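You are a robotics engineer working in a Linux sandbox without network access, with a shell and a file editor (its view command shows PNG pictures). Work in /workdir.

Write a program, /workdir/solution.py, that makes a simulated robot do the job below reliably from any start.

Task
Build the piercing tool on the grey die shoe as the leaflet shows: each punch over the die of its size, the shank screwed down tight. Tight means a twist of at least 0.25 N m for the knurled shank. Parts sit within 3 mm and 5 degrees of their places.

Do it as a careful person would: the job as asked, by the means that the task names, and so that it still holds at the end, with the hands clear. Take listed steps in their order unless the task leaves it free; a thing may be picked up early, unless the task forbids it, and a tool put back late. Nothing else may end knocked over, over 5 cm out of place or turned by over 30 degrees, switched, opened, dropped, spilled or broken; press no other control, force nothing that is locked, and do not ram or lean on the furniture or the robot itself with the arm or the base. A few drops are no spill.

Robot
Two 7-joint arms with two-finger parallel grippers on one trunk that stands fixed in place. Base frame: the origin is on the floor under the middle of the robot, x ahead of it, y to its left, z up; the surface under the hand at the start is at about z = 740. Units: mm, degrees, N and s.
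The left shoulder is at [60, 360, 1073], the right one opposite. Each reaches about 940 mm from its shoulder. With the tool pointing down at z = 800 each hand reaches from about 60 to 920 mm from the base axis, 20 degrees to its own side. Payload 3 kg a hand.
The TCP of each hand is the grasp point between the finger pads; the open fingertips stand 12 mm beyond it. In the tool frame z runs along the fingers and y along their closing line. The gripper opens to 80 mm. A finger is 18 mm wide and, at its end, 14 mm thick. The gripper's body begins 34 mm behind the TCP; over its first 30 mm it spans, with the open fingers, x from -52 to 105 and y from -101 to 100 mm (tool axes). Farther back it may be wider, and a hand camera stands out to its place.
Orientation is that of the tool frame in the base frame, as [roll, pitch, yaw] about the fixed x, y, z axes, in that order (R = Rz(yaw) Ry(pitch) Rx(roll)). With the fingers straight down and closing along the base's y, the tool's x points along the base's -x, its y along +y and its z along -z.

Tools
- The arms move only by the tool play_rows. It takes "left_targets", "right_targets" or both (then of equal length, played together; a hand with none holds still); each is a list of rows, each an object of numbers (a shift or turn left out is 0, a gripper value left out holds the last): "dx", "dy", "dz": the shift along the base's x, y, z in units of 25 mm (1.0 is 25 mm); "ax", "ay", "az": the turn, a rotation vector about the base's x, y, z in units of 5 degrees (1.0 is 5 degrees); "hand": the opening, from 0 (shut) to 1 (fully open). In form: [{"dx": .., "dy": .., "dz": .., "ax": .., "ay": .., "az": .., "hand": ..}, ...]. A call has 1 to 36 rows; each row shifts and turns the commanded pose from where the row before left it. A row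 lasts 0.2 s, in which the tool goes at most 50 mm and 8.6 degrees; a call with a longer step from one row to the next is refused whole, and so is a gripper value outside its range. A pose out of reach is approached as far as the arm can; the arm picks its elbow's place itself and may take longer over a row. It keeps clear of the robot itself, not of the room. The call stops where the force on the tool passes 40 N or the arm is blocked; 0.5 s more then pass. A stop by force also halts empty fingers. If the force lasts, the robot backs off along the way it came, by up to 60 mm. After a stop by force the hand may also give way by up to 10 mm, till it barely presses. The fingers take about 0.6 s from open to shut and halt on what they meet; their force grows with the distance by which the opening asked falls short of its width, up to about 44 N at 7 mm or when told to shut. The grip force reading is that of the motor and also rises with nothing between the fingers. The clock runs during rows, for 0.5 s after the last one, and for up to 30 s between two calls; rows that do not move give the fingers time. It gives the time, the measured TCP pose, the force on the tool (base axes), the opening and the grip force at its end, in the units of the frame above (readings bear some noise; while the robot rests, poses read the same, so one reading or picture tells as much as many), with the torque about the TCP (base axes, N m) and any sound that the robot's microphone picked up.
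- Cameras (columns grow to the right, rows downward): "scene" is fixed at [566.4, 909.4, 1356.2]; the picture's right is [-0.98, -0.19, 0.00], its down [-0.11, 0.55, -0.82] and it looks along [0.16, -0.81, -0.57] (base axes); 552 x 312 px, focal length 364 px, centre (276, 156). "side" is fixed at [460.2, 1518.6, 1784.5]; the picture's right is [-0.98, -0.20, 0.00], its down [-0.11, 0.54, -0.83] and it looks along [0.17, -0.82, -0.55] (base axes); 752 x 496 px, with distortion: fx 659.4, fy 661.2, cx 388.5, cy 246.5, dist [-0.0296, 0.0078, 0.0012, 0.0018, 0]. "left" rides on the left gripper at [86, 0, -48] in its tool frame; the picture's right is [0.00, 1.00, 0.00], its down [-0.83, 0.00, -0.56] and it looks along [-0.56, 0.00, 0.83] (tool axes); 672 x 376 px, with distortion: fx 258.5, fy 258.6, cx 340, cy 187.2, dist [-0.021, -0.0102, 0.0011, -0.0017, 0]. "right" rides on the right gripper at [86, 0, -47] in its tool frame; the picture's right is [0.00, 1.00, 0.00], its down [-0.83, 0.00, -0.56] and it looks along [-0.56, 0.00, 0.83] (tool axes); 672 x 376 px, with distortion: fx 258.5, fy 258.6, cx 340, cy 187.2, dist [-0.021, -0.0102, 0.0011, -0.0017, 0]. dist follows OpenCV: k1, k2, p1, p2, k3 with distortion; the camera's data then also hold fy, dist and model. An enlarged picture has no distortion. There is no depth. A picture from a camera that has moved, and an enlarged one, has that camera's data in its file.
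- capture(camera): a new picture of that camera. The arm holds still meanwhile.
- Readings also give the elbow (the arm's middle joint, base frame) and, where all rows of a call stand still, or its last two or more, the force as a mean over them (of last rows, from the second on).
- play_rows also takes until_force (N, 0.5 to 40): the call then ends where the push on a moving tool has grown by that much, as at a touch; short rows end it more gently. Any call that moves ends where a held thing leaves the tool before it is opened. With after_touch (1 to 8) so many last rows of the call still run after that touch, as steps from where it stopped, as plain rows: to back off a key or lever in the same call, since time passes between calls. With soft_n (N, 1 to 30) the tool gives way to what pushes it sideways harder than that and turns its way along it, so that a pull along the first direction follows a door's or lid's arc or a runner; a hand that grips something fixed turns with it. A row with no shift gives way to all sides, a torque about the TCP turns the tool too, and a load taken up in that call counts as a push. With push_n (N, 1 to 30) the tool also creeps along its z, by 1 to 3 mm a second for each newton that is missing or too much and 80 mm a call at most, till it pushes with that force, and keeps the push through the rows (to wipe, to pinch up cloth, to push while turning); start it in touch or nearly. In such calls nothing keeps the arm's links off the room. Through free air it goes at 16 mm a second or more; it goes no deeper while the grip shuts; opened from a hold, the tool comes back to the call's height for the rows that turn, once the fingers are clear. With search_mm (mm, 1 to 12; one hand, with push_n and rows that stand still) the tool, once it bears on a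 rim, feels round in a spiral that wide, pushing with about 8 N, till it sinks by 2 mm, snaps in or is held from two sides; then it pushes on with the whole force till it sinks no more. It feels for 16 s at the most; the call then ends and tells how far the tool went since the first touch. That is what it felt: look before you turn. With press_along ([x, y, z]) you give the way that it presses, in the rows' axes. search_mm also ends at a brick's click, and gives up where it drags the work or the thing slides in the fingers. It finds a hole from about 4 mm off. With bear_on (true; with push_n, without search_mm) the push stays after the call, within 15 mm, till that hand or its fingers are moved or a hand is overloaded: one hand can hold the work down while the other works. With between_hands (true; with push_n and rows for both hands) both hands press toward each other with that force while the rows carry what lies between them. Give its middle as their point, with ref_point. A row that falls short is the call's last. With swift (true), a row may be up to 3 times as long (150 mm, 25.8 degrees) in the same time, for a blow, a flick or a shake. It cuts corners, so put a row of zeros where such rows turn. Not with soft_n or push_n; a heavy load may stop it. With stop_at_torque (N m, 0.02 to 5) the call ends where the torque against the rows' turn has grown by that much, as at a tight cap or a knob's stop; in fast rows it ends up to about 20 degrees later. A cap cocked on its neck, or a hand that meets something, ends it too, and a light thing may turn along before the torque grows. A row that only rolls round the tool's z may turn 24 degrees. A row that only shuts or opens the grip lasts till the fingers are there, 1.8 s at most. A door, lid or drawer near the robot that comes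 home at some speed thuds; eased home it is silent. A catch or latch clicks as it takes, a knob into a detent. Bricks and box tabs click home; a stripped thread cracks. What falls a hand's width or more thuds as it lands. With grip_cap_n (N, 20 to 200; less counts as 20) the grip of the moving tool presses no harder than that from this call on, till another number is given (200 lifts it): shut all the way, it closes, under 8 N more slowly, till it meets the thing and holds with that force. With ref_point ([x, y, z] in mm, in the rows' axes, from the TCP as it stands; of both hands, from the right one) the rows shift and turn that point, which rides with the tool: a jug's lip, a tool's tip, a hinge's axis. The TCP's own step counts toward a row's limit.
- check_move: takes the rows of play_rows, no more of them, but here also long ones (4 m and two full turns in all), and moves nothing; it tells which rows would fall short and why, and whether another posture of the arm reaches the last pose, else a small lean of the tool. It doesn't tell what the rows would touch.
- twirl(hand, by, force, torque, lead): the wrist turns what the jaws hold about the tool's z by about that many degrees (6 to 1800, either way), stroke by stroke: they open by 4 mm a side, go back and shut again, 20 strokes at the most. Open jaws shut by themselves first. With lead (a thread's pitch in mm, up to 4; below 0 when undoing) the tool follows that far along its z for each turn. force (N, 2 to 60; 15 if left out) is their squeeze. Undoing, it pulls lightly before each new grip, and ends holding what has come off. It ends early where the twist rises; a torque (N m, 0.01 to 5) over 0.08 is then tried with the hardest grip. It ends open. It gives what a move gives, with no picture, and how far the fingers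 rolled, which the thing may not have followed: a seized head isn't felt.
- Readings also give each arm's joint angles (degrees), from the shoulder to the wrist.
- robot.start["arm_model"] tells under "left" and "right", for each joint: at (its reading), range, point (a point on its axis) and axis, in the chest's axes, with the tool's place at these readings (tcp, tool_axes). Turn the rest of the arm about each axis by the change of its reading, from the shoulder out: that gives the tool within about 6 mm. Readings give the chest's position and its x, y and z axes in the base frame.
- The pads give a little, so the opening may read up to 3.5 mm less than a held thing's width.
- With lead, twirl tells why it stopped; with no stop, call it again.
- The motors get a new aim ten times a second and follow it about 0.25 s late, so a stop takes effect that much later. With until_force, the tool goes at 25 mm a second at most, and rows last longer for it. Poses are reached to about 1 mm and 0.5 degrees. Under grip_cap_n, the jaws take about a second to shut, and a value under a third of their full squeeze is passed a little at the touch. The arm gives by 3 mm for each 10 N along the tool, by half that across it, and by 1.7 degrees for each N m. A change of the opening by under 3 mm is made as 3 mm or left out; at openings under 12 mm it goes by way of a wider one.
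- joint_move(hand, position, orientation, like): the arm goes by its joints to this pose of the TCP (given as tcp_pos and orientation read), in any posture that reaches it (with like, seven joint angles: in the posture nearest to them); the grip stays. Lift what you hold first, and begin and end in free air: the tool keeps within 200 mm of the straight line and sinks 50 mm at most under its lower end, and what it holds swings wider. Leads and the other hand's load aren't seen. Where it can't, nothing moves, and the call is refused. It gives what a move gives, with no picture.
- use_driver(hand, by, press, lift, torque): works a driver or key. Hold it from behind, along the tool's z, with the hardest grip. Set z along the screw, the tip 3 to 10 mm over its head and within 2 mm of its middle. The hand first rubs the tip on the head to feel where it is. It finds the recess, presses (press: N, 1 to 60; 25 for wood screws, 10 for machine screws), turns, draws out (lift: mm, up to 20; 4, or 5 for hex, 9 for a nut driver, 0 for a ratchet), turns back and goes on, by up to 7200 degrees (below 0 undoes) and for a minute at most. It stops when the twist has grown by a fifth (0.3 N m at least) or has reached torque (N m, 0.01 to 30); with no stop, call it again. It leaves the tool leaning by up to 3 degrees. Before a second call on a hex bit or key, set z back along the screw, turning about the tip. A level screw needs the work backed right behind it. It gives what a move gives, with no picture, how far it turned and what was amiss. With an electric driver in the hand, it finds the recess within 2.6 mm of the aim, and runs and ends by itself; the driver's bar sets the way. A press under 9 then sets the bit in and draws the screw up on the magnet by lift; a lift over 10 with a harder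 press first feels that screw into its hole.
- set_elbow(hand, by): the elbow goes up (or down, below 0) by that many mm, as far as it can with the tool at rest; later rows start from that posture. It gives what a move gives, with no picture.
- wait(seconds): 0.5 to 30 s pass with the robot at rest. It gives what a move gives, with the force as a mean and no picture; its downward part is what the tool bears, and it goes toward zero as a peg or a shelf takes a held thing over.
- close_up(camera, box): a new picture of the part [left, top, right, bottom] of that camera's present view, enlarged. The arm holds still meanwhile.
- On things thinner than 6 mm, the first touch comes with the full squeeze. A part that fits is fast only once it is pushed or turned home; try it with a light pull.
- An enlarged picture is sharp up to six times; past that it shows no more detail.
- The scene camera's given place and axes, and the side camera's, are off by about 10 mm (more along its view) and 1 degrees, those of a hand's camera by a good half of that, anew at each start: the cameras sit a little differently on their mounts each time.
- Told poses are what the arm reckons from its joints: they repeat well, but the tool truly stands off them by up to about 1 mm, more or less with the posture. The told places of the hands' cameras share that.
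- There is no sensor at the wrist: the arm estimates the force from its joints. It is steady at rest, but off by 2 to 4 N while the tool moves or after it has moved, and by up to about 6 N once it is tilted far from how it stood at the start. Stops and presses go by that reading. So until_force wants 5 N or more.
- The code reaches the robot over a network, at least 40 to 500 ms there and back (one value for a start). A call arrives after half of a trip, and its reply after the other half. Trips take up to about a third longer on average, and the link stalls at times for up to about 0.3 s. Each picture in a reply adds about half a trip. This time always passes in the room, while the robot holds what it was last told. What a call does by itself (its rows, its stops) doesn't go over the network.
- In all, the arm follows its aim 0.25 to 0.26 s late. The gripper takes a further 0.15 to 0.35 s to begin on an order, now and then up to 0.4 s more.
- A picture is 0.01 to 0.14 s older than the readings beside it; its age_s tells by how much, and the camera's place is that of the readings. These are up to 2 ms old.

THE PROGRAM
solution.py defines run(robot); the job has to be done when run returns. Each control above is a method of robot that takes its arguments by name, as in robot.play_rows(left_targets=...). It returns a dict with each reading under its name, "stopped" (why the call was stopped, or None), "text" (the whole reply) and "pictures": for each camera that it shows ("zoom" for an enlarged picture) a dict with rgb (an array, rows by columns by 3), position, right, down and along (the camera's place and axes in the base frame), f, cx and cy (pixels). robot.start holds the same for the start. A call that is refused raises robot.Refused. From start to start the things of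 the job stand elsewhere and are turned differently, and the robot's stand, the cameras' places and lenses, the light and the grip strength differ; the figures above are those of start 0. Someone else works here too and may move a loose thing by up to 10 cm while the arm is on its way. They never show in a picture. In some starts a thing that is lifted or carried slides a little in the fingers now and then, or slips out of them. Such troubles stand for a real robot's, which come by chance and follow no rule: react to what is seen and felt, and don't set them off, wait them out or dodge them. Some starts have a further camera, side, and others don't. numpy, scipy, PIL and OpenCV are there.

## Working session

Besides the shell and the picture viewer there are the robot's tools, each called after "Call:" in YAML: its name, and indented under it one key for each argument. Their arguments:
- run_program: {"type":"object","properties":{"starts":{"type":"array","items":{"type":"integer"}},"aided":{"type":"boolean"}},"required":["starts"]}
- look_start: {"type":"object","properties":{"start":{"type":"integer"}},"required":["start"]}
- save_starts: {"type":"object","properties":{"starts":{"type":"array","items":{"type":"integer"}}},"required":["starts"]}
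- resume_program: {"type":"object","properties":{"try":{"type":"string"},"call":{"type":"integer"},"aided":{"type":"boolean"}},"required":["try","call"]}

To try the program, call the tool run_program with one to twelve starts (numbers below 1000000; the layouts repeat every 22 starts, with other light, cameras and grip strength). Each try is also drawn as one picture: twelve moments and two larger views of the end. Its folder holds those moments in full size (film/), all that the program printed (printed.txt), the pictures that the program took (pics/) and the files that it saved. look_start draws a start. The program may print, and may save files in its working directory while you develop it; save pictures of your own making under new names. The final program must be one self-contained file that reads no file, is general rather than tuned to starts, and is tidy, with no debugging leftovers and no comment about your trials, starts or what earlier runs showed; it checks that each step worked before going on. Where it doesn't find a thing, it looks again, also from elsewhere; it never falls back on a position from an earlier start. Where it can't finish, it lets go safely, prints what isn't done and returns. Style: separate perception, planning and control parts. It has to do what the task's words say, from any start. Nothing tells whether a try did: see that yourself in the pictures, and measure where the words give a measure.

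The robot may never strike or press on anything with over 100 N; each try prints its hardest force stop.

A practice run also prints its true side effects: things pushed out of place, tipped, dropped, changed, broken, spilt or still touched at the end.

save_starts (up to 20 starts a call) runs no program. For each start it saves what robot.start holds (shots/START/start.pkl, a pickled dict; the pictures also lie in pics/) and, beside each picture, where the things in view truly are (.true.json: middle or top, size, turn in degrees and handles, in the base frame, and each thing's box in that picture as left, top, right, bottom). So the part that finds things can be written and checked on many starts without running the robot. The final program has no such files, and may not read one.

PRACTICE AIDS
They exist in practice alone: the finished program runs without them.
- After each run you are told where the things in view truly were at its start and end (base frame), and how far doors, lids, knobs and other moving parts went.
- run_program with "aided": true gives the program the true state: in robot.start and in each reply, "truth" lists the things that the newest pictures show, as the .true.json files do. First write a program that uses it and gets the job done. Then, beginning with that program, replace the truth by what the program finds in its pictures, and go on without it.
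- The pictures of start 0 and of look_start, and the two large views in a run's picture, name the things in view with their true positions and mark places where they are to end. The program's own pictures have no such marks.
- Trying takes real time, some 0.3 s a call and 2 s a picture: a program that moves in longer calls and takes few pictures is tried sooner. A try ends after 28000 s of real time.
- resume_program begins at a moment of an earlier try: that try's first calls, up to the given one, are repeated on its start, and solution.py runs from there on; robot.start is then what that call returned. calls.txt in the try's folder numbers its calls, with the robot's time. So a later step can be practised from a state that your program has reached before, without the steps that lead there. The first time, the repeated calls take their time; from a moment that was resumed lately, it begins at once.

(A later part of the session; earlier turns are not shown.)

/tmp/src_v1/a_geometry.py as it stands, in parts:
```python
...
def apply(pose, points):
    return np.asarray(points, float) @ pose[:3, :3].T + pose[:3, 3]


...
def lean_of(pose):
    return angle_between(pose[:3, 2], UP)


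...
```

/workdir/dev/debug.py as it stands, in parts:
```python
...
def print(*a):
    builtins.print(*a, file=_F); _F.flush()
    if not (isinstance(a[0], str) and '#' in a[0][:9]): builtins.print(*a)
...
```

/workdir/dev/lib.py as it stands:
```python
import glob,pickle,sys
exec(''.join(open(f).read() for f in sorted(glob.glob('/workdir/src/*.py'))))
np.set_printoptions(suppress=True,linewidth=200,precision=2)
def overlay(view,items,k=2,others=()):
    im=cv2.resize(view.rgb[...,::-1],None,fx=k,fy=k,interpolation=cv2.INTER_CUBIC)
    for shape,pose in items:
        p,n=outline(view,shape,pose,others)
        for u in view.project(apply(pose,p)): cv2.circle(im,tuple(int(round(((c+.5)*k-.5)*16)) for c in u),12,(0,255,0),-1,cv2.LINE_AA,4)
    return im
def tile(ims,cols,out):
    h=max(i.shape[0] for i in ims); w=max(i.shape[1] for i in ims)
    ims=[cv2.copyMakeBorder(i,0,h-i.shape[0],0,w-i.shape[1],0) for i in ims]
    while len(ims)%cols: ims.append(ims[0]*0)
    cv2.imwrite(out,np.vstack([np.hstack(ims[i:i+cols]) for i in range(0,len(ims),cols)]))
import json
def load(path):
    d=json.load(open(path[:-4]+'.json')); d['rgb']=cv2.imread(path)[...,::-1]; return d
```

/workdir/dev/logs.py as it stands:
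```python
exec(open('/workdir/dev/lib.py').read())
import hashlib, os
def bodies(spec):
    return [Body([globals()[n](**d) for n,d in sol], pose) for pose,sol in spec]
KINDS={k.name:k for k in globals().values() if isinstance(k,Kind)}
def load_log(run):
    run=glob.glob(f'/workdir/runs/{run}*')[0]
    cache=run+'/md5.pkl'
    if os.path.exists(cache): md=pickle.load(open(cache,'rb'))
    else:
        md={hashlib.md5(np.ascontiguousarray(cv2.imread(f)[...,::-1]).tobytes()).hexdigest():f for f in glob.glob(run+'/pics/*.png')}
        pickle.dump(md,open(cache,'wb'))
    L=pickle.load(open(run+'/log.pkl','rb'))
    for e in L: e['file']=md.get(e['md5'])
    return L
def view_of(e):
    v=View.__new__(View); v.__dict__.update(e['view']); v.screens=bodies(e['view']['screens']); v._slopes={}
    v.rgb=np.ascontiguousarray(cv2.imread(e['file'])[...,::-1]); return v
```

Call:
run_program:
  starts: [12,3,4,5,6,7,8,9]
  aided: true

```text
start 12: the program ran to its end; ended at 617 s after 333 calls; force stops 0; side effects: none; picture: runs/025_start12/film.png
truly, at the start (base frame, mm): stripper plate middle [648.0, 279.0, 747.0], turned -79.0 degrees; top plate middle [754.0, 204.0, 748.0], turned -77.0 degrees; guide pillar middle [820.0, -160.0, 790.0], turned -90.0 degrees; small die button middle [635.0, -10.0, 748.0], turned -123.0 degrees; blue die spring middle [843.0, 183.0, 756.0], turned -64.0 degrees; small punch middle [820.0, -260.0, 777.0], turned -90.0 degrees; guide pillar middle [820.0, -210.0, 790.0], turned -90.0 degrees; large die button middle [644.0, -57.0, 748.0], turned -110.0 degrees; blue die spring middle [921.0, 219.0, 756.0], turned -70.0 degrees; large punch middle [820.0, -310.0, 777.0], turned -90.0 degrees; knurled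 shank middle [700.0, -280.0, 772.0], turned -90.0 degrees
truly, at the end (base frame, mm): stripper plate middle [790.0, 30.0, 773.0], turned -90.0 degrees; top plate middle [789.0, 30.0, 820.0], turned -90.0 degrees; guide pillar middle [789.0, -20.0, 792.0], turned -81.0 degrees; small die button middle [790.0, 45.0, 758.0], turned -112.0 degrees; blue die spring middle [790.0, -20.0, 796.0], turned -102.0 degrees; small punch middle [820.0, -260.0, 777.0], turned -90.0 degrees; guide pillar middle [790.0, 80.0, 792.0], turned -67.0 degrees; large die button middle [790.0, 15.0, 758.0], turned -98.0 degrees; blue die spring middle [790.0, 80.0, 796.0], turned -87.0 degrees; large punch middle [789.0, 15.0, 813.0], turned -56.0 degrees; knurled shank middle [700.0, -280.0, 772.0], turned -90.0 degrees
The die spring has slid by 7.0 mm and 14.0 degrees in the fingers.
Trying again to fit the large punch: the large punch stands 9.3 mm too high.
Trying again to fit the large punch: the large punch stands 8.9 mm too high.
Trying again to fit the large punch: the large punch stands 9.0 mm too high.
Trying again to fit the large punch: the large punch stands 8.9 mm too high.
Stopped: the large punch stands 8.9 mm too high. Not done: fit the large punch, fit the small punch, fit the shank, tighten the shank.

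start 3: the program ran to its end; ended at 907 s after 404 calls; force stops 0; side effects: none; picture: runs/025_start3/film.png
truly, at the start (base frame, mm): stripper plate middle [617.0, 345.0, 747.0], turned -68.0 degrees; top plate middle [729.0, 333.0, 748.0], turned -112.0 degrees; guide pillar middle [820.0, -60.0, 790.0], turned -90.0 degrees; small die button middle [721.0, 54.0, 748.0], turned -84.0 degrees; blue die spring middle [865.0, 316.0, 756.0], turned -56.0 degrees; small punch middle [820.0, -160.0, 777.0], turned -90.0 degrees; guide pillar middle [820.0, -110.0, 790.0], turned -90.0 degrees; large die button middle [698.0, -16.0, 748.0], turned -90.0 degrees; blue die spring middle [824.0, 434.0, 756.0], turned -64.0 degrees; large punch middle [820.0, -210.0, 777.0], turned -90.0 degrees; knurled shank middle [700.0, -180.0, 772.0], turned -90.0 degrees
truly, at the end (base frame, mm): stripper plate middle [790.0, 130.0, 773.0], turned -90.0 degrees; top plate middle [790.0, 130.0, 820.0], turned -92.0 degrees; guide pillar middle [791.0, 180.0, 792.0], turned -71.0 degrees; small die button middle [790.0, 145.0, 758.0], turned -82.0 degrees; blue die spring middle [791.0, 180.0, 796.0], turned -64.0 degrees; small punch middle [791.0, 145.0, 804.0], turned -82.0 degrees; guide pillar middle [789.0, 80.0, 792.0], turned -81.0 degrees; large die button middle [790.0, 115.0, 758.0], turned -79.0 degrees; blue die spring middle [789.0, 80.0, 796.0], turned -93.0 degrees; large punch middle [789.0, 115.0, 804.0], turned -74.0 degrees; knurled shank middle [790.0, 130.0, 847.0], turned -19.0 degrees
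The small die button has slid by 2.2 mm and 1.1 degrees in the fingers.
The shank is tightened with 0.41 N m.
The piercing tool is built and its shank is tight.

start 4: the program ran to its end; ended at 933 s after 426 calls; force stops 1, the hardest at 43 N; side effects: none; picture: runs/025_start4/film.png
truly, at the start (base frame, mm): stripper plate middle [671.0, 412.0, 747.0], turned -111.0 degrees; top plate middle [766.0, 322.0, 748.0], turned -89.0 degrees; guide pillar middle [820.0, -60.0, 790.0], turned -90.0 degrees; small die button middle [631.0, 78.0, 748.0], turned -90.0 degrees; blue die spring middle [848.0, 302.0, 756.0], turned -108.0 degrees; small punch middle [820.0, -160.0, 777.0], turned -90.0 degrees; guide pillar middle [820.0, -110.0, 790.0], turned -90.0 degrees; large die button middle [724.0, 26.0, 748.0], turned -95.0 degrees; blue die spring middle [857.0, 429.0, 756.0], turned -112.0 degrees; large punch middle [820.0, -210.0, 777.0], turned -90.0 degrees; knurled shank middle [700.0, -180.0, 772.0], turned -90.0 degrees
truly, at the end (base frame, mm): stripper plate middle [790.0, 129.0, 773.0], turned -90.0 degrees; top plate middle [790.0, 130.0, 820.0], turned -92.0 degrees; guide pillar middle [791.0, 179.0, 792.0], turned -61.0 degrees; small die button middle [790.0, 145.0, 758.0], turned -79.0 degrees; blue die spring middle [791.0, 180.0, 796.0], turned -120.0 degrees; small punch middle [791.0, 144.0, 804.0], turned -76.0 degrees; guide pillar middle [789.0, 80.0, 792.0], turned -79.0 degrees; large die button middle [790.0, 114.0, 758.0], turned -105.0 degrees; blue die spring middle [789.0, 79.0, 796.0], turned -127.0 degrees; large punch middle [789.0, 114.0, 804.0], turned -79.0 degrees; knurled shank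 middle [790.0, 130.0, 847.0], turned -15.0 degrees
The large punch has slid by 1.6 mm and 0.6 degrees in the fingers.
Trying again to tighten the shank: the shank stands 1.5 mm too high.
The shank is tightened with 0.52 N m.
The piercing tool is built and its shank is tight.

start 5: the program ran to its end; ended at 829 s after 398 calls; force stops 0; side effects: none; picture: runs/025_start5/film.png
truly, at the start (base frame, mm): stripper plate middle [675.0, 410.0, 747.0], turned -80.0 degrees; top plate middle [702.0, 250.0, 748.0], turned -57.0 degrees; guide pillar middle [820.0, -60.0, 790.0], turned -90.0 degrees; small die button middle [613.0, -23.0, 748.0], turned -102.0 degrees; blue die spring middle [827.0, 318.0, 756.0], turned -75.0 degrees; small punch middle [820.0, -160.0, 777.0], turned -90.0 degrees; guide pillar middle [820.0, -110.0, 790.0], turned -90.0 degrees; large die button middle [585.0, 22.0, 748.0], turned -96.0 degrees; blue die spring middle [750.0, 441.0, 756.0], turned -112.0 degrees; large punch middle [820.0, -210.0, 777.0], turned -90.0 degrees; knurled shank middle [700.0, -180.0, 772.0], turned -90.0 degrees
truly, at the end (base frame, mm): stripper plate middle [790.0, 130.0, 773.0], turned -90.0 degrees; top plate middle [790.0, 130.0, 820.0], turned -92.0 degrees; guide pillar middle [791.0, 180.0, 792.0], turned -68.0 degrees; small die button middle [790.0, 145.0, 758.0], turned -82.0 degrees; blue die spring middle [789.0, 79.0, 796.0], turned -96.0 degrees; small punch middle [790.0, 145.0, 804.0], turned -81.0 degrees; guide pillar middle [789.0, 80.0, 792.0], turned -78.0 degrees; large die button middle [790.0, 115.0, 758.0], turned -76.0 degrees; blue die spring middle [791.0, 180.0, 796.0], turned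 -134.0 degrees; large punch middle [790.0, 115.0, 804.0], turned -80.0 degrees; knurled shank middle [790.0, 130.0, 847.0], turned -12.0 degrees
The shank is tightened with 0.50 N m.
The piercing tool is built and its shank is tight.

start 6: the program ran to its end; ended at 792 s after 409 calls; force stops 0; side effects: none; picture: runs/025_start6/film.png
truly, at the start (base frame, mm): stripper plate middle [670.0, 391.0, 747.0], turned -71.0 degrees; top plate middle [771.0, 313.0, 748.0], turned -90.0 degrees; guide pillar middle [820.0, -60.0, 790.0], turned -90.0 degrees; small die button middle [663.0, -88.0, 748.0], turned -124.0 degrees; blue die spring middle [845.0, 270.0, 756.0], turned -54.0 degrees; small punch middle [820.0, -160.0, 777.0], turned -90.0 degrees; guide pillar middle [820.0, -110.0, 790.0], turned -90.0 degrees; large die button middle [770.0, -109.0, 748.0], turned -116.0 degrees; blue die spring middle [840.0, 454.0, 756.0], turned -72.0 degrees; large punch middle [820.0, -210.0, 777.0], turned -90.0 degrees; knurled shank middle [700.0, -180.0, 772.0], turned -90.0 degrees
truly, at the end (base frame, mm): stripper plate middle [790.0, 130.0, 773.0], turned -91.0 degrees; top plate middle [790.0, 130.0, 820.0], turned -92.0 degrees; guide pillar middle [791.0, 180.0, 792.0], turned -67.0 degrees; small die button middle [790.0, 145.0, 758.0], turned -103.0 degrees; blue die spring middle [791.0, 180.0, 796.0], turned -74.0 degrees; small punch middle [790.0, 145.0, 804.0], turned -68.0 degrees; guide pillar middle [789.0, 80.0, 792.0], turned -79.0 degrees; large die button middle [790.0, 115.0, 758.0], turned -96.0 degrees; blue die spring middle [789.0, 80.0, 796.0], turned -108.0 degrees; large punch middle [789.0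, 115.0, 804.0], turned -80.0 degrees; knurled shank middle [790.0, 130.0, 847.0], turned -21.0 degrees
Trying again to fit the small die button: the small die button is not seen at its place.
Trying again to fit the small punch: the small punch stands 8.5 mm too high.
The shank is tightened with 0.42 N m.
The piercing tool is built and its shank is tight.

start 7: the program ran to its end; ended at 396 s after 233 calls; force stops 0; side effects: none; picture: runs/025_start7/film.png
truly, at the start (base frame, mm): stripper plate middle [654.0, 273.0, 747.0], turned -89.0 degrees; top plate middle [769.0, 418.0, 748.0], turned -109.0 degrees; guide pillar middle [820.0, -60.0, 790.0], turned -90.0 degrees; small die button middle [765.0, -25.0, 748.0], turned -101.0 degrees; blue die spring middle [814.0, 276.0, 756.0], turned -100.0 degrees; small punch middle [820.0, -160.0, 777.0], turned -90.0 degrees; guide pillar middle [820.0, -110.0, 790.0], turned -90.0 degrees; large die button middle [667.0, -66.0, 748.0], turned -93.0 degrees; blue die spring middle [862.0, 382.0, 756.0], turned -74.0 degrees; large punch middle [820.0, -210.0, 777.0], turned -90.0 degrees; knurled shank middle [700.0, -180.0, 772.0], turned -90.0 degrees
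truly, at the end (base frame, mm): stripper plate middle [790.0, 130.0, 773.0], turned -90.0 degrees; top plate middle [769.0, 418.0, 748.0], turned -109.0 degrees; guide pillar middle [790.0, 180.0, 792.0], turned -71.0 degrees; small die button middle [790.0, 145.0, 758.0], turned -125.0 degrees; blue die spring middle [814.0, 276.0, 756.0], turned -100.0 degrees; small punch middle [820.0, -160.0, 777.0], turned -90.0 degrees; guide pillar middle [790.0, 80.0, 792.0], turned -72.0 degrees; large die button middle [790.0, 115.0, 758.0], turned -72.0 degrees; blue die spring middle [862.0, 382.0, 756.0], turned -74.0 degrees; large punch middle [820.0, -210.0, 777.0], turned -90.0 degrees; knurled shank middle [700.0, -180.0, 772.0], turned -90.0 degrees
The large die button has slid by 2.6 mm and 0.0 degrees in the fingers.
Trying again to fit the stripper plate: the stripper plate is not seen at its place.
Trying again to fit the stripper plate: the stripper plate is not seen at its place.
Trying again to fit the stripper plate: the stripper plate is not seen at its place.
Trying again to fit the stripper plate: the stripper plate is not seen at its place.
Stopped: the stripper plate is not seen at its place. Not done: fit the stripper plate, fit the die spring, fit the die spring, fit the top plate, fit the large punch, fit the small punch, fit the shank, tighten the shank.

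start 8: the program ran to its end; ended at 771 s after 395 calls; force stops 0; side effects: none; picture: runs/025_start8/film.png
truly, at the start (base frame, mm): stripper plate middle [614.0, 370.0, 747.0], turned -79.0 degrees; top plate middle [724.0, 372.0, 748.0], turned -109.0 degrees; guide pillar middle [820.0, -60.0, 790.0], turned -90.0 degrees; small die button middle [692.0, -57.0, 748.0], turned -83.0 degrees; blue die spring middle [866.0, 316.0, 756.0], turned -71.0 degrees; small punch middle [820.0, -160.0, 777.0], turned -90.0 degrees; guide pillar middle [820.0, -110.0, 790.0], turned -90.0 degrees; large die button middle [601.0, 58.0, 748.0], turned -80.0 degrees; blue die spring middle [825.0, 429.0, 756.0], turned -84.0 degrees; large punch middle [820.0, -210.0, 777.0], turned -90.0 degrees; knurled shank middle [700.0, -180.0, 772.0], turned -90.0 degrees
truly, at the end (base frame, mm): stripper plate middle [790.0, 129.0, 773.0], turned -90.0 degrees; top plate middle [790.0, 129.0, 820.0], turned -92.0 degrees; guide pillar middle [791.0, 180.0, 792.0], turned -68.0 degrees; small die button middle [790.0, 145.0, 758.0], turned -63.0 degrees; blue die spring middle [791.0, 180.0, 796.0], turned -81.0 degrees; small punch middle [791.0, 145.0, 804.0], turned -71.0 degrees; guide pillar middle [789.0, 80.0, 792.0], turned -79.0 degrees; large die button middle [790.0, 115.0, 758.0], turned -69.0 degrees; blue die spring middle [789.0, 79.0, 796.0], turned -114.0 degrees; large punch middle [789.0, 115.0, 804.0], turned -73.0 degrees; knurled shank middle [790.0, 129.0, 847.0], turned -11.0 degrees
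Trying again to fit the stripper plate: the stripper plate is not where it was.
The shank is tightened with 0.44 N m.
The piercing tool is built and its shank is tight.

start 9: the program ran to its end; ended at 978 s after 442 calls; force stops 0; side effects: none; picture: runs/025_start9/film.png
truly, at the start (base frame, mm): stripper plate middle [599.0, 323.0, 747.0], turned -91.0 degrees; top plate middle [739.0, 289.0, 748.0], turned -122.0 degrees; guide pillar middle [820.0, -60.0, 790.0], turned -90.0 degrees; small die button middle [710.0, 85.0, 748.0], turned -101.0 degrees; blue die spring middle [854.0, 305.0, 756.0], turned -126.0 degrees; small punch middle [820.0, -160.0, 777.0], turned -90.0 degrees; guide pillar middle [820.0, -110.0, 790.0], turned -90.0 degrees; large die button middle [737.0, -8.0, 748.0], turned -59.0 degrees; blue die spring middle [800.0, 429.0, 756.0], turned -64.0 degrees; large punch middle [820.0, -210.0, 777.0], turned -90.0 degrees; knurled shank middle [700.0, -180.0, 772.0], turned -90.0 degrees
truly, at the end (base frame, mm): stripper plate middle [790.0, 130.0, 773.0], turned -91.0 degrees; top plate middle [790.0, 130.0, 820.0], turned -92.0 degrees; guide pillar middle [791.0, 180.0, 792.0], turned -72.0 degrees; small die button middle [790.0, 145.0, 758.0], turned -88.0 degrees; blue die spring middle [791.0, 180.0, 796.0], turned -137.0 degrees; small punch middle [791.0, 145.0, 804.0], turned -84.0 degrees; guide pillar middle [789.0, 80.0, 792.0], turned -80.0 degrees; large die button middle [790.0, 115.0, 758.0], turned -49.0 degrees; blue die spring middle [789.0, 80.0, 796.0], turned -101.0 degrees; large punch middle [790.0, 115.0, 804.0], turned -73.0 degrees; knurled shank middle [790.0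, 130.0, 847.0], turned -32.0 degrees
The large die button has slid by 0.9 mm and 0.2 degrees in the fingers.
The small die button has slid by 2.3 mm and 1.2 degrees in the fingers.
The stripper plate has slid by 2.8 mm and 1.9 degrees in the fingers.
The die spring has slid by 1.6 mm and 0.2 degrees in the fingers.
Trying again to fit the shank: the left arm was stopped: stopped in row 4 (left hand): the held thing left the tool; the commanded pose is now the measured one.
The shank has slid by 2.5 mm and 0.5 degrees in the fingers.
The shank is tightened with 0.59 N m.
The piercing tool is built and its shank is tight.
```

```bash
cd /workdir && grep -n "slid by 7" -B8 -A16 runs/025_start12/log.txt | cut -c1-200; echo; grep -n "stands 9.3" -B26 -A6 runs/025_start12/log.txt | cut -c1-200
```

```text
250- 413.7 #236   settle l [919.9 218.6 796.3] h171 t37.7 r0.2 F[ 0.1 -0.5  1.9] w42.1 off [-0.51 -0.07 -0.68]
251- 417.2 #238   settle l [920.1 218.4 768.1] h171 t38.2 r-0.3 F[ 0.  -0.8  0. ] w42.1 off [-0.31 -0.27  0.12]
252- 419.7 #239   grip l [920.1 218.5 767.9] h171 t38.2 r-0.3 F[ 0.  -0.6  0. ] w28.0 22.6 M [0.18 0.03 0.  ]
253- 419.7 #240   fit die spring 0.62 n150 [920.69 218.73 741.06] d[0.29 0.05 1.08] y-0.0 l0.3 err[-0.23 -0.28  1.06] tilt0
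254- 421.6 #241   took l [920.1 218.6 793.8] h171 t37.7 r-0.4 F[ 0.4 -0.4  0.1] w28.0 grip 23.5 held [-16.83  -0.01  22.37]
255- 424.9 #242   travel l [788.2  80.  874.8] h161 t38.3 r-0.3 F[-0.9  0.2 -0.3] w28.0 [   8   47   10   92  -51    5 -137]
256- 424.9 #243   held die spring 0.67 n135 [782.39  82.23 847.8 ] d[-6.64  1.95  0.83] y-9.3 l13.9 err[-2.96  0.04  0.34] tilt0
257- 424.9 #243      moved 2.40
258:The die spring has slid by 7.0 mm and 14.0 degrees in the fingers.
259- 427.4 #244   travel l [789.5  80.1 875.3] h161 t52.3 r-0.5 F[-1.6 -0.8  1.3] w28.0 [  41   55  -35   93  -43  -24 -118]
260- 427.4 #245   held die spring 0.70 n135 [789.83  80.15 847.27] d[ 0.01 -0.04 -0.13] y-10.3 l0.1 err[-3.19  1.15 -0.73] tilt14
261- 427.4 #245      moved 0.05
262- 432.1 #249   settle l [789.1  79.9 868.2] h161 t51.9 r-0.5 F[-0.1  0.8  1.1] w28.0 off [ 0.11 -0.04 -0.16]
263- 434.3 #250   push 6 l [789.   79.7 868. ] h161 t52.0 r-0.5 F[-0.9  0.9  6.2] w28.0
264- 434.3 #251   ! ['the left tool went since the first touch: [-1.9, 1.4, -59.8]', 'stopped in row 4 (left hand): it sank and bears again, or is held from two sides; the commanded pose is now the me
265- 448.5 #251   FEEL l [786.8  81.3 808.4] h160 t51.8 r-0.1 F[1.1 0.  1.8] w28.0 stopped in row 4 (left hand): it sank and bears again, or is held from two sides; the commanded pose is now the measu
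266- 450.6 #252   push 1 l [786.9  81.2 810. ] h160 t51.8 r-0.1 F[ 0.3 -0.4  1.1] w28.0
267- 455.6 #256   fit die spring 0.82 n77 [789.52  79.76 782.43] d[ 0.14 -0.03  2.45] y-90.0 l0.1 err[-0.46 -0.24  2.43] tilt0
268- 455.6 #256 PLAN top plate left cost 18 twist -65 tilt 0 at [750.12 216.77 755.98]
269- 461.8 #257   travel l [751.2 218.2 777.9] h-77 t0.1 r0.3 F[-0.5 -1.1  0.2] w67.0 [ 22  51 -12  87  13  43 -73]
270- 461.8 #258   fit top plate 0.68 n455 [753.03 203.7  740.48] d[-0.19  0.58  0.5 ] y-77.0 l0.1 err[-0.97 -0.28  0.48] tilt0
271- 463.2 #259   settle l [749.5 216.4 778. ] h-77 t-0.1 r-0.4 F[ 1.  -1.   0.2] w67.0 off [-0.52 -0.27  0.02]
272- 465.1 #260   settle l [750.3 216.8 755.8] h-77 t0.1 r0.0 F[ 0.8 -0.3  0.9] w67.0 off [ 0.28  0.13 -0.18]
273- 468.1 #261   grip l [750.3 216.8 756. ] h-77 t0.0 r0.2 F[-0.5 -0.9  1.9] w51.7 23.0 M [0.18 0.08 0.16]
274- 468.1 #262   fit top plate 0.63 n379 [753.05 203.45 740.37] d[-0.12  0.42  0.39] y-77.1 l0.1 err[-0.96 -0.54  0.37] tilt0

283- 486.6 #273   fit top plate 0.72 n380 [789.04  31.1  812.89] d[-0.36  1.31  0.91] y-89.7 l0.1 err[-0.96  0.09  0.89] tilt0
284- 486.6 #273 PLAN large punch right cost 26 twist -180 tilt 16 at [ 820.95 -307.38  807.98]
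285- 491.4 #274   travel l [ 679.7  520.  1000.6] h14 t0.1 r0.2 F[ 0.9 -0.1  0. ] w79.7 [ 17  24 -36 102  16  59 -10]
286- 498.1 #275   travel r [ 821.9 -308.7  835. ] h-176 t15.9 r0.1 F[ 0.  -1.1  0.3] w30.9 [ -19   53   28   84  -37   35 -160]
287- 498.1 #276   fit large punch 0.83 n134 [ 819.46 -310.46  744.55] d[-1.49 -3.08  0.57] y90.0 l0.2 err[-0.47 -0.4   0.55] tilt0
288- 499.6 #277   settle r [ 819.4 -310.2  834.1] h-176 t15.9 r0.1 F[ 1.2  0.3 -0.6] w30.9 off [0.25 0.19 0.1 ]
289- 501.7 #278   settle r [ 819.4 -310.1  808.3] h-176 t16.1 r-0.4 F[ 0.7 -0.1  0.7] w30.9 off [0.25 0.29 0.32]
290- 504.6 #279   grip r [ 819.4 -310.2  808.3] h-176 t16.1 r-0.3 F[ 0.7 -0.2  0.8] w16.3 22.9 M [-0.08  0.05  0.24]
291- 504.6 #280   fit large punch 0.75 n114 [ 818.97 -310.49  744.46] d[-0.18 -0.1   0.48] y90.1 l0.8 err[-0.88  0.09  0.46] tilt1
292- 506.5 #281   took r [ 819.1 -310.6  834. ] h-176 t16.1 r-0.4 F[-0.3 -0.1 -2.4] w16.3 grip 23.1 held [-18.09   1.38  61.36]
293- 510.6 #282   travel r [789.3  16.2 900.7] h-146 t16.3 r0.0 F[-0.6  0.4 -0.9] w16.3 [   5   61   37   64  -38   50 -172]
294- 510.6 #283   held large punch 0.77 n153 [790.38  15.65 837.55] d[0.18 1.12 0.71] y120.0 l0.4 err[ 0.39 -0.61  0.54] tilt1
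295- 510.6 #283      moved 0.47
296- 510.6 #284   guide top plate 0.70 n394 [790.27  30.56 813.16] d[0.86 0.77 1.18] y-89.6 l0.1 err[ 0.25 -0.45  1.16] tilt0
297- 513.4 #286   settle r [789.8  16.1 894.3] h-146 t15.9 r-0.4 F[ 0.9 -0.4 -0.7] w16.3 off [ 0.1  -0.19 -0.15]
298- 515.7 #287   push 6 r [789.5  16.5 880.4] h-146 t15.9 r-0.4 F[0.6 0.2 0.4] w16.2
299- 521.1 #288   push 6 r [790.2  15.3 858.6] h-143 t16.8 r-3.8 F[-0.6 -0.6  5.2] w16.2
300- 524.6 #289   push 6 r [789.7  15.3 857.4] h-143 t17.1 r-4.1 F[ 0.3 -1.   4.8] w16.2
301- 528.1 #290   push 12 r [789.1  15.6 843.7] h-142 t17.7 r-3.2 F[ 0.8  0.  10.5] w16.2
302- 530.2 #291   push 12 r [789.1  15.5 843.7] h-142 t17.7 r-3.2 F[ 0.9  0.  10.7] w16.2
303- 532.3 #292   push 1 r [789.1  15.1 845.4] h-142 t17.1 r-4.1 F[ 0.  -0.3 -0.7] w16.2
304- 537.5 #296   settle r [794.   16.8 862.9] h-142 t17.0 r-4.1 F[ 0.3 -0.7  0.6] w0.0 off [-0.04 -0.28 -0.16]
305- 540.6 #297   push 10 r [795.4  16.6 860.4] h-142 t17.5 r-3.5 F[ 1.1 -2.4 10.7] w0.0
306- 543.5 #298   push 12 r [795.9  16.7 860.4] h-142 t17.5 r-3.6 F[ 0.8 -2.5 12.2] w0.0
307- 546.4 #299   push 12 r [795.6  16.7 860.4] h-142 t17.4 r-3.5 F[ 1.6 -2.5 10.5] w0.0
308- 548.5 #300   push 1 r [794.   16.8 860.4] h-142 t17.1 r-3.7 F[ 1.2 -0.1  0.4] w0.0
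309:Trying again to fit the large punch: the large punch stands 9.3 mm too high.
310- 551.9 #303   settle r [794.   17.2 862.9] h-142 t17.1 r-3.7 F[-0.2 -0.5  0.6] w0.0 off [ 0.03  0.01 -0.17]
311- 554.9 #304   push 10 r [795.3  17.  860.1] h-142 t17.4 r-3.6 F[-1.3 -1.6  9.9] w0.0
312- 557.8 #305   push 12 r [795.3  16.9 860.1] h-143 t16.8 r-3.5 F[ 0.9 -1.9 11.1] w0.0
313- 560.7 #306   push 12 r [795.8  16.9 860. ] h-143 t16.8 r-3.6 F[ 0.  -1.2 12.1] w0.0
314- 562.7 #307   push 1 r [793.7  16.4 860.4] h-143 t15.7 r-3.7 F[ 1.1 -0.1  0.2] w0.0
315-Trying again to fit the large punch: the large punch stands 8.9 mm too high.
```

```bash
cd /workdir && grep -n "not seen at its place" -B6 -A1 runs/025_start7/log.txt | cut -c1-200 | head -24; echo; grep -n "not seen at its place" -B4 -A6 runs/025_start6/log.txt | cut -c1-200; echo; grep -n "too high" -B12 -A6 runs/025_start6/log.txt | cut -c1-200; echo;  grep -n "left the tool" -B3 -A22 runs/025_start9/log.txt | cut -c1-200 | head -32
```

```text
238- 359.7 #212   push 6 l [790.3 144.2 841.7] h-90 t-0.3 r0.2 F[ 1.3 -3.  -4.6] w43.8
239- 366.9 #213   push 6 l [790.9 145.4 808.5] h-90 t-5.6 r-2.6 F[ 2.6 -3.1  1.2] w43.8
240- 371.2 #214   push 6 l [790.8 145.4 808.1] h-90 t-5.7 r-2.6 F[ 3.2 -0.3  1.7] w43.8
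241- 375.6 #215   push 12 l [790.7 145.3 807.2] h-90 t-6.0 r-2.3 F[ 1.9 -0.8  7.4] w43.8
242- 377.6 #216   push 1 l [790.5 145.2 806.9] h-90 t-4.9 r-3.3 F[ 4.2 -2.5 -7.1] w43.8
243- 382.3 #220   fit stripper plate 0.64 n221 [789.78 130.8  766.76] d[-0.19  0.68  0.75] y89.6 l0.1 err[-0.21  0.79  0.76] tilt0
244:Trying again to fit the stripper plate: the stripper plate is not seen at its place.
245- 384.6 #223   fit stripper plate 0.63 n223 [789.98 130.9  766.83] d[0.01 0.78 0.81] y89.6 l0.1 err[-0.01  0.9   0.83] tilt0
246:Trying again to fit the stripper plate: the stripper plate is not seen at its place.
247- 386.8 #226   fit stripper plate 0.63 n223 [789.97 130.89 766.83] d[-0.    0.77  0.81] y89.6 l0.1 err[-0.02  0.89  0.83] tilt0
248:Trying again to fit the stripper plate: the stripper plate is not seen at its place.
249- 388.9 #229   fit stripper plate 0.64 n222 [789.97 130.88 766.74] d[0.   0.77 0.72] y89.6 l0.1 err[-0.02  0.88  0.74] tilt0
250:Trying again to fit the stripper plate: the stripper plate is not seen at its place.
251- 391.0 #232   fit stripper plate 0.63 n223 [789.97 130.94 766.82] d[-0.01  0.82  0.8 ] y89.6 l0.1 err[-0.02  0.94  0.82] tilt0
252:Stopped: the stripper plate is not seen at its place. Not done: fit the stripper plate, fit the die spring, fit the die spring, fit the top plate, fit the large punch, fit the small punch, fit the
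253- 395.6 #233   travel l [ 680.1  519.7 1000.7] h15 t0.0 r-0.3 F[ 0.4 -2.   0.9] w79.6 [-11  20  -4 103   2  58  -1]

181- 238.4 #147   push 20 l [791.6 143.9 786. ] h-17 t0.3 r0.2 F[-0.5  1.  18.8] w0.0
182- 241.0 #148   push 30 l [791.7 144.2 778.4] h-17 t0.0 r0.2 F[-1.2 -0.1 29.7] w0.0
183- 242.9 #149   push 1 l [788.1 145.  778.3] h-17 t0.9 r0.2 F[ 0.  -1.8 -0.4] w0.0
184- 246.2 #152   fit small die button 0.00 n0 [790.37 144.59 749.57] d[ 0.34 -0.19 -0.28] y-90.1 l0.0 err[ 0.38 -0.41 -0.43] tilt0
185:Trying again to fit the small die button: the small die button is not seen at its place.
186- 249.7 #155   settle l [787.9 145.5 789.4] h-17 t1.2 r0.2 F[0.1 0.6 0.8] w0.0 off [-0.44  0.25 -0.48]
187- 252.7 #156   push 10 l [788.7 145.6 778.3] h-17 t0.4 r0.1 F[0.9 0.3 9. ] w0.0
188- 254.6 #157   push 1 l [787.8 145.3 778.3] h-17 t0.8 r0.1 F[ 1.7 -1.2  0.6] w0.0
189- 257.7 #160   fit small die button 0.63 n54 [790.65 144.45 749.54] d[ 0.62 -0.33 -0.32] y-90.1 l0.1 err[ 0.66 -0.55 -0.46] tilt0
190- 257.7 #160 PLAN guide pillar left cost 26 twist -180 tilt 28 at [820.14 -59.73 823.85]
191- 265.0 #161   travel l [820.6 -60.2 860.7] h151 t27.9 r-0.0 F[-0.1  0.2  0.6] w29.6 [  12   71   31   53  -42   37 -164]

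323- 553.3 #328   held small punch 0.51 n107 [789.71 145.08 837.49] d[-0.25  0.2   0.89] y-70.5 l0.6 err[0.02 0.21 0.49] tilt0
324- 553.3 #328      moved 0.20
325- 553.3 #329   guide top plate 0.72 n234 [789.15 130.73 812.97] d[-0.85  0.95  1.12] y-89.8 l0.1 err[ 0.15 -0.28  0.97] tilt0
326- 557.5 #333   settle r [788.6 145.4 894.9] h-145 t37.9 r-0.3 F[-2.4 -0.4 -0.3] w12.1 off [ 0.14 -0.52  0.16]
327- 559.6 #334   push 6 r [788.1 145.3 877.4] h-145 t37.9 r-0.3 F[-2.2  0.6  0.7] w12.1
328- 564.6 #335   push 6 r [789.  145.3 844. ] h-143 t36.6 r-2.1 F[-2.1 -0.1  3.1] w12.1
329- 566.5 #336   push 1 r [789.  145.3 845.2] h-143 t36.5 r-2.1 F[-2.   0.1  0.4] w12.1
330- 571.8 #340   settle r [790.7 144.2 863.1] h-143 t36.3 r-2.3 F[-3.1 -0.2 -0.1] w0.0 off [ 0.2  -0.19 -0.74]
331- 574.8 #341   push 10 r [792.1 144.2 860.3] h-143 t36.7 r-2.2 F[-3.5 -0.7  9.2] w0.0
332- 577.4 #342   push 12 r [792.  144.2 860.3] h-143 t36.9 r-2.2 F[-2.  -0.8 11.7] w0.0
333- 579.9 #343   push 12 r [792.2 144.3 860.3] h-143 t36.9 r-2.2 F[-2.4 -1.1 11.4] w0.0
334- 581.9 #344   push 1 r [790.7 144.2 860.4] h-143 t36.3 r-2.3 F[-1.7 -0.9  2. ] w0.0
335:Trying again to fit the small punch: the small punch stands 8.5 mm too high.
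336- 584.9 #347   settle r [790.5 143.9 863.8] h-143 t36.3 r-2.3 F[-1.8  0.8  0.9] w0.0 off [ 0.   -0.49 -0.04]
337- 587.9 #348   push 10 r [790.7 143.9 851.7] h-143 t36.9 r-2.2 F[-2.5  1.1 10.2] w0.0
338- 589.8 #349   push 1 r [790.2 143.5 851.8] h-143 t36.4 r-2.2 F[-1.9  0.7  0.8] w0.0
339- 592.7 #352   fit small punch 0.66 n75 [789.51 145.14 771.24] d[-0.52  0.36  0.39] y-90.1 l0.1 err[-0.43  0.16  0.24] tilt0
340- 592.7 #352 PLAN shank left cost 24 twist -180 tilt 16 at [ 699.16 -180.03  789.85]
341- 600.5 #353   travel r [ 681.1 -519.2 1001.2] h-14 t0.0 r0.1 F[-0.7  1.9  0.1] w49.5 [ -4  20 -12 102   5  58  -3]

342- 718.7 #353   grip l [ 700.1 -179.8  790.2] h140 t16.2 r0.2 F[-2.6 -0.8 -0.8] w24.8 28.9 M [ 0.12 -0.29 -0.1 ]
343- 718.7 #354   fit shank 0.55 n192 [ 700.95 -180.31  747.12] d[0.78 0.04 1.02] y-0.0 l0.3 err[ 0.88 -0.2   1.12] tilt0
344- 721.2 #355   took l [ 700.1 -180.2  816. ] h140 t16.2 r0.3 F[-2.2  0.3 -3.2] w24.8 grip 29.2 held [-12.54  -0.13  41.87]
345: 721.2 #356   ! ['stopped in row 4 (left hand): the held thing left the tool; the commanded pose is now the measured one']
346:Trying again to fit the shank: the left arm was stopped: stopped in row 4 (left hand): the held thing left the tool; the commanded pose is now the measured one.
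347- 730.0 #357   travel l [ 639.1  281.5 1019.6] h-0 t0.0 r-0.0 F[-1.8 -0.7 -1.7] w79.9 [  7   9   0 115   0  56   8]
348- 730.0 #360   fit shank 0.05 n89 [914.2  492.07 746.09] d[12.7  -4.93 -0.  ] y0.0 l0.0 err[214.21 672.07   0.09] tilt0
349- 730.0 #360      tint 0.00
350- 730.0 #361   fit shank 0.00 n0 [1022.5  571.5  746.1] d[  4. -14.   0.] y0.0 l0.0 err[322.5 751.5   0.1] tilt0
351- 730.0 #361      tint 0.00
352- 730.0 #362   fit shank 0.08 n67 [924.78 509.03 746.1 ] d[-3.72 -4.47  0.  ] y-0.0 l0.0 err[224.77 689.04   0.1 ] tilt0
353- 730.0 #362      tint 0.00
354- 735.3 #363   travel l [679.7 520.5 999.8] h15 t0.0 r-0.1 F[-1.2 -0.9 -0.9] w79.9 [ -6  20  -9 103   4  58  -2]
355- 738.7 #364   travel r [ 639.7 -149.3 1019.9] h-0 t0.1 r-0.2 F[ 1.4 -0.3  0.8] w79.9 [ 24  14  -4 107   1  59  20]
356- 738.7 #367   fit shank 0.59 n299 [ 698.87 -179.9   747.17] d[-0.13 -0.4   1.07] y-0.0 l0.2 err[-1.09  0.17  1.17] tilt0
357- 738.7 #367      tint 1.00
358- 738.7 #367 PLAN shank left cost 24 twist -180 tilt 16 at [ 699.54 -179.88  790.1 ]
359- 743.8 #368   travel r [ 680.5 -521.   999.9] h-14 t0.1 r0.3 F[1.9 0.9 0. ] w79.9 [  0  21 -16 102   7  58  -5]
360- 751.7 #369   travel l [ 698.3 -180.5  822.5] h140 t15.9 r0.1 F[-1.7 -0.4 -0.8] w38.6 [  24   72   32   52  -38   48 -166]
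361- 751.7 #370   fit shank 0.59 n277 [ 700.75 -181.23  747.22] d[ 1.21 -1.34  1.12] y-0.0 l0.3 err[ 0.65 -1.11  1.22] tilt0
362- 753.6 #371   settle l [ 700.1 -180.3  822.7] h140 t15.9 r0.1 F[-1.6 -0.2 -0.9] w38.6 off [0.08 0.16 0.59]
363- 761.0 #376   settle l [ 699.8 -180.1  790.6] h140 t16.1 r-0.2 F[-0.5  0.2 -1.6] w38.6 off [-0.22  0.36  0.5 ]
364- 763.7 #377   grip l [ 699.6 -180.1  790.4] h140 t16.3 r0.1 F[-0.8  1.2 -0.2] w24.8 29.6 M [ 0.04 -0.07 -0.15]
365- 763.7 #378   fit shank 0.54 n198 [ 700.71 -180.77  747.29] d[ 0.69 -0.31  1.19] y0.1 l0.3 err[ 0.62 -0.65  1.29] tilt0
366- 766.1 #379   took l [ 699.9 -180.1  816.2] h140 t16.3 r0.1 F[-1.3 -1.  -4.7] w24.8 grip 28.8 held [-12.56  -0.11  42.34]
367- 770.8 #380   travel l [791.  129.7 881.9] h-130 t16.2 r0.1 F[-1.   0.  -2.6] w24.4 [ 12  50  11  74 -29  55 -94]
368- 770.8 #381   held shank 0.49 n192 [792.52 131.25 838.25] d[1.74 1.5  1.07] y89.7 l0.4 err[0.33 0.23 0.25] tilt0
```

```bash
cd /workdir && cat > dev/t8.py <<'E'
exec(open('/workdir/dev/logs.py').read())
def truth_of(e):
    kind=KINDS[e['kind']]; c=apply(e['pose'],[0,0,kind.shape.height/2])
    ts=[t for t in e['truth'] if all(k in t['name'] for k in kind.name.split()[-3:])]
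    return min(ts,key=lambda t:np.linalg.norm(c-t['centre'])) if ts else None
if __name__=='__main__':
  for run in sys.argv[1:]:
    L=pickle.load(open(f'runs/{run}/log.pkl','rb')); out=[]
    for e in L:
        if e['tag']!='held': continue
        kind=KINDS[e['kind']]; t=truth_of(e)
        if t is None: continue
        d=np.array(t['centre'])-apply(e['rough'],[0,0,kind.shape.height/2])
        f=apply(e['pose'],[0,0,kind.shape.height/2])-apply(e['rough'],[0,0,kind.shape.height/2])
        if np.abs(d).max()>1.5 or t['tilt']>1 or np.abs(f).max()>1.5: print(run,e['n'],kind.name,'true-prior',d.round(1),'tilt',t['tilt'],'| fit-prior',f.round(1),'lean %.1f'%lean_of(e['pose']),'%.2f'%e['score'])
E
python3 dev/t8.py 024_start{1,2,3,12} 025_start{3,4,5,6,7,8,9,12}; python3 - <<'E'
import pickle
L=pickle.load(open('/workdir/runs/025_start9/log.pkl','rb'))
print([e['truth'] for e in L if e['tag']=='held'][0][:2])
E
```

```text
024_start1 97 large die button true-prior [-1.3 -0.3 -0.5] tilt 0 | fit-prior [-1.8  0.2  0.4] lean 0.7 0.67
024_start1 269 top plate true-prior [-0.1  1.6 -0.2] tilt 0 | fit-prior [-0.   1.   0.3] lean 0.1 0.65
024_start3 279 top plate true-prior [ -59.7  202.2 -106.4] tilt 0 | fit-prior [0.1 0.1 1. ] lean 0.3 0.11
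024_start12 111 large die button true-prior [ 2.  -0.6 -0.1] tilt 1 | fit-prior [ 1.6 -0.8  0.7] lean 0.8 0.77
024_start12 144 small die button true-prior [ 1.   0.5 -2.2] tilt 0 | fit-prior [ 1.3 -0.7 -1.1] lean 0.9 0.79
024_start12 177 guide pillar true-prior [1.  1.9 0.1] tilt 0 | fit-prior [0.6 1.1 0.6] lean 0.7 0.72
024_start12 201 guide pillar true-prior [1.9 1.6 0. ] tilt 0 | fit-prior [1.6 1.  0.6] lean 0.5 0.77
024_start12 287 top plate true-prior [0.8 1.8 0.4] tilt 0 | fit-prior [0.3 1.4 0.6] lean 0.3 0.61
024_start12 307 large punch true-prior [0.1 1.5 0.6] tilt 1 | fit-prior [0.3 1.  0.7] lean 0.9 0.77
024_start12 337 small punch true-prior [-0.2  1.8  0.4] tilt 1 | fit-prior [-0.1  0.6  0.4] lean 0.7 0.74
025_start3 97 large die button true-prior [-0.8  0.4  0.2] tilt 0 | fit-prior [-1.7  0.6  1. ] lean 0.6 0.67
025_start3 127 small die button true-prior [-0.3  0.4 -2.2] tilt 0 | fit-prior [-1.6  0.4 -1.2] lean 1.1 0.72
025_start4 107 large die button true-prior [-1.6 -0.7 -0.3] tilt 1 | fit-prior [-1.8  0.6  1. ] lean 0.3 0.72
025_start4 227 stripper plate true-prior [-1.  -2.  -0.1] tilt 0 | fit-prior [-0.  -0.  -0.1] lean 0.1 0.54
025_start4 311 large punch true-prior [-0.7 -1.3 -2.4] tilt 0 | fit-prior [ 0.2 -0.  -1.5] lean 0.5 0.70
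025_start4 313 large punch true-prior [-1.5 -0.7 -0.8] tilt 1 | fit-prior [0.  0.  0.1] lean 0.2 0.69
025_start5 128 small die button true-prior [ 0.  -0.8  0.1] tilt 0 | fit-prior [-2.1  0.4  1.3] lean 0.6 0.75
025_start7 104 large die button true-prior [-0.8  0.2 -1.4] tilt 1 | fit-prior [-2.5  0.6  0.2] lean 0.2 0.63
025_start7 135 small die button true-prior [ 0.4 -0.2  0.3] tilt 0 | fit-prior [ 2.5 -0.3  1.7] lean 1.3 0.65
025_start8 101 large die button true-prior [-0.1 -0.2  0.1] tilt 0 | fit-prior [-1.6  0.5  0.8] lean 0.3 0.74
025_start9 130 small die button true-prior [-1.1 -0.  -2.2] tilt 0 | fit-prior [-1.2  0.3 -1.8] lean 1.4 0.76
025_start9 215 stripper plate true-prior [-0.4  0.3 -3.6] tilt 2 | fit-prior [-0.1  0.6 -2.7] lean 2.0 0.64
025_start9 242 die spring true-prior [-1.3  0.7 -1.1] tilt 0 | fit-prior [-0.3  0.2 -1.5] lean 0.5 0.60
025_start9 381 shank true-prior [1.2 1.2 0.8] tilt 0 | fit-prior [1.5 1.4 1.1] lean 0.4 0.49
025_start12 124 small die button true-prior [ 1.1  0.4 -0. ] tilt 0 | fit-prior [ 1.9 -0.5  1.5] lean 0.3 0.80
025_start12 181 guide pillar true-prior [ 2.4  1.3 -0.4] tilt 0 | fit-prior [2.1 0.6 1. ] lean 0.9 0.78
025_start12 243 die spring true-prior [0.  0.7 0. ] tilt 0 | fit-prior [-3.   0.7  0.4] lean 13.9 0.67
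025_start12 245 die spring true-prior [ 3.2 -1.2  0.6] tilt 14 | fit-prior [ 0.  -0.  -0.1] lean 0.1 0.70
[{'name': 'stripper plate', 'centre': [599.0, 323.0, 747.0], 'size': [136.0, 44.0, 14.0], 'yaw': -91.0, 'tilt': 0, 'foot_top_z': [740.0, 754.0]}, {'name': 'top plate', 'centre': [739.0, 289.0, 748.0], 'size': [136.0, 52.0, 16.0], 'yaw': -122.0, 'tilt': 0, 'foot_top_z': [740.0, 756.0]}]
```

```bash
cd /workdir && cat > /tmp/a.py <<'E'
exec(open('/workdir/dev/logs.py').read())
ims=[]
for run,n in (('025_start12',243),('025_start12',245),('025_start7',220),('025_start6',152)):
    e=[e for e in load_log(run) if e['n']==n][0]; v=view_of(e); k=KINDS[e['kind']]
    ims.append(overlay(v,[(k.shape,e['pose'])],k=1,others=bodies(e['others'])))
tile(ims,2,'v/a.png')
E
python3 /tmp/a.py
```

```text
(no output)
```

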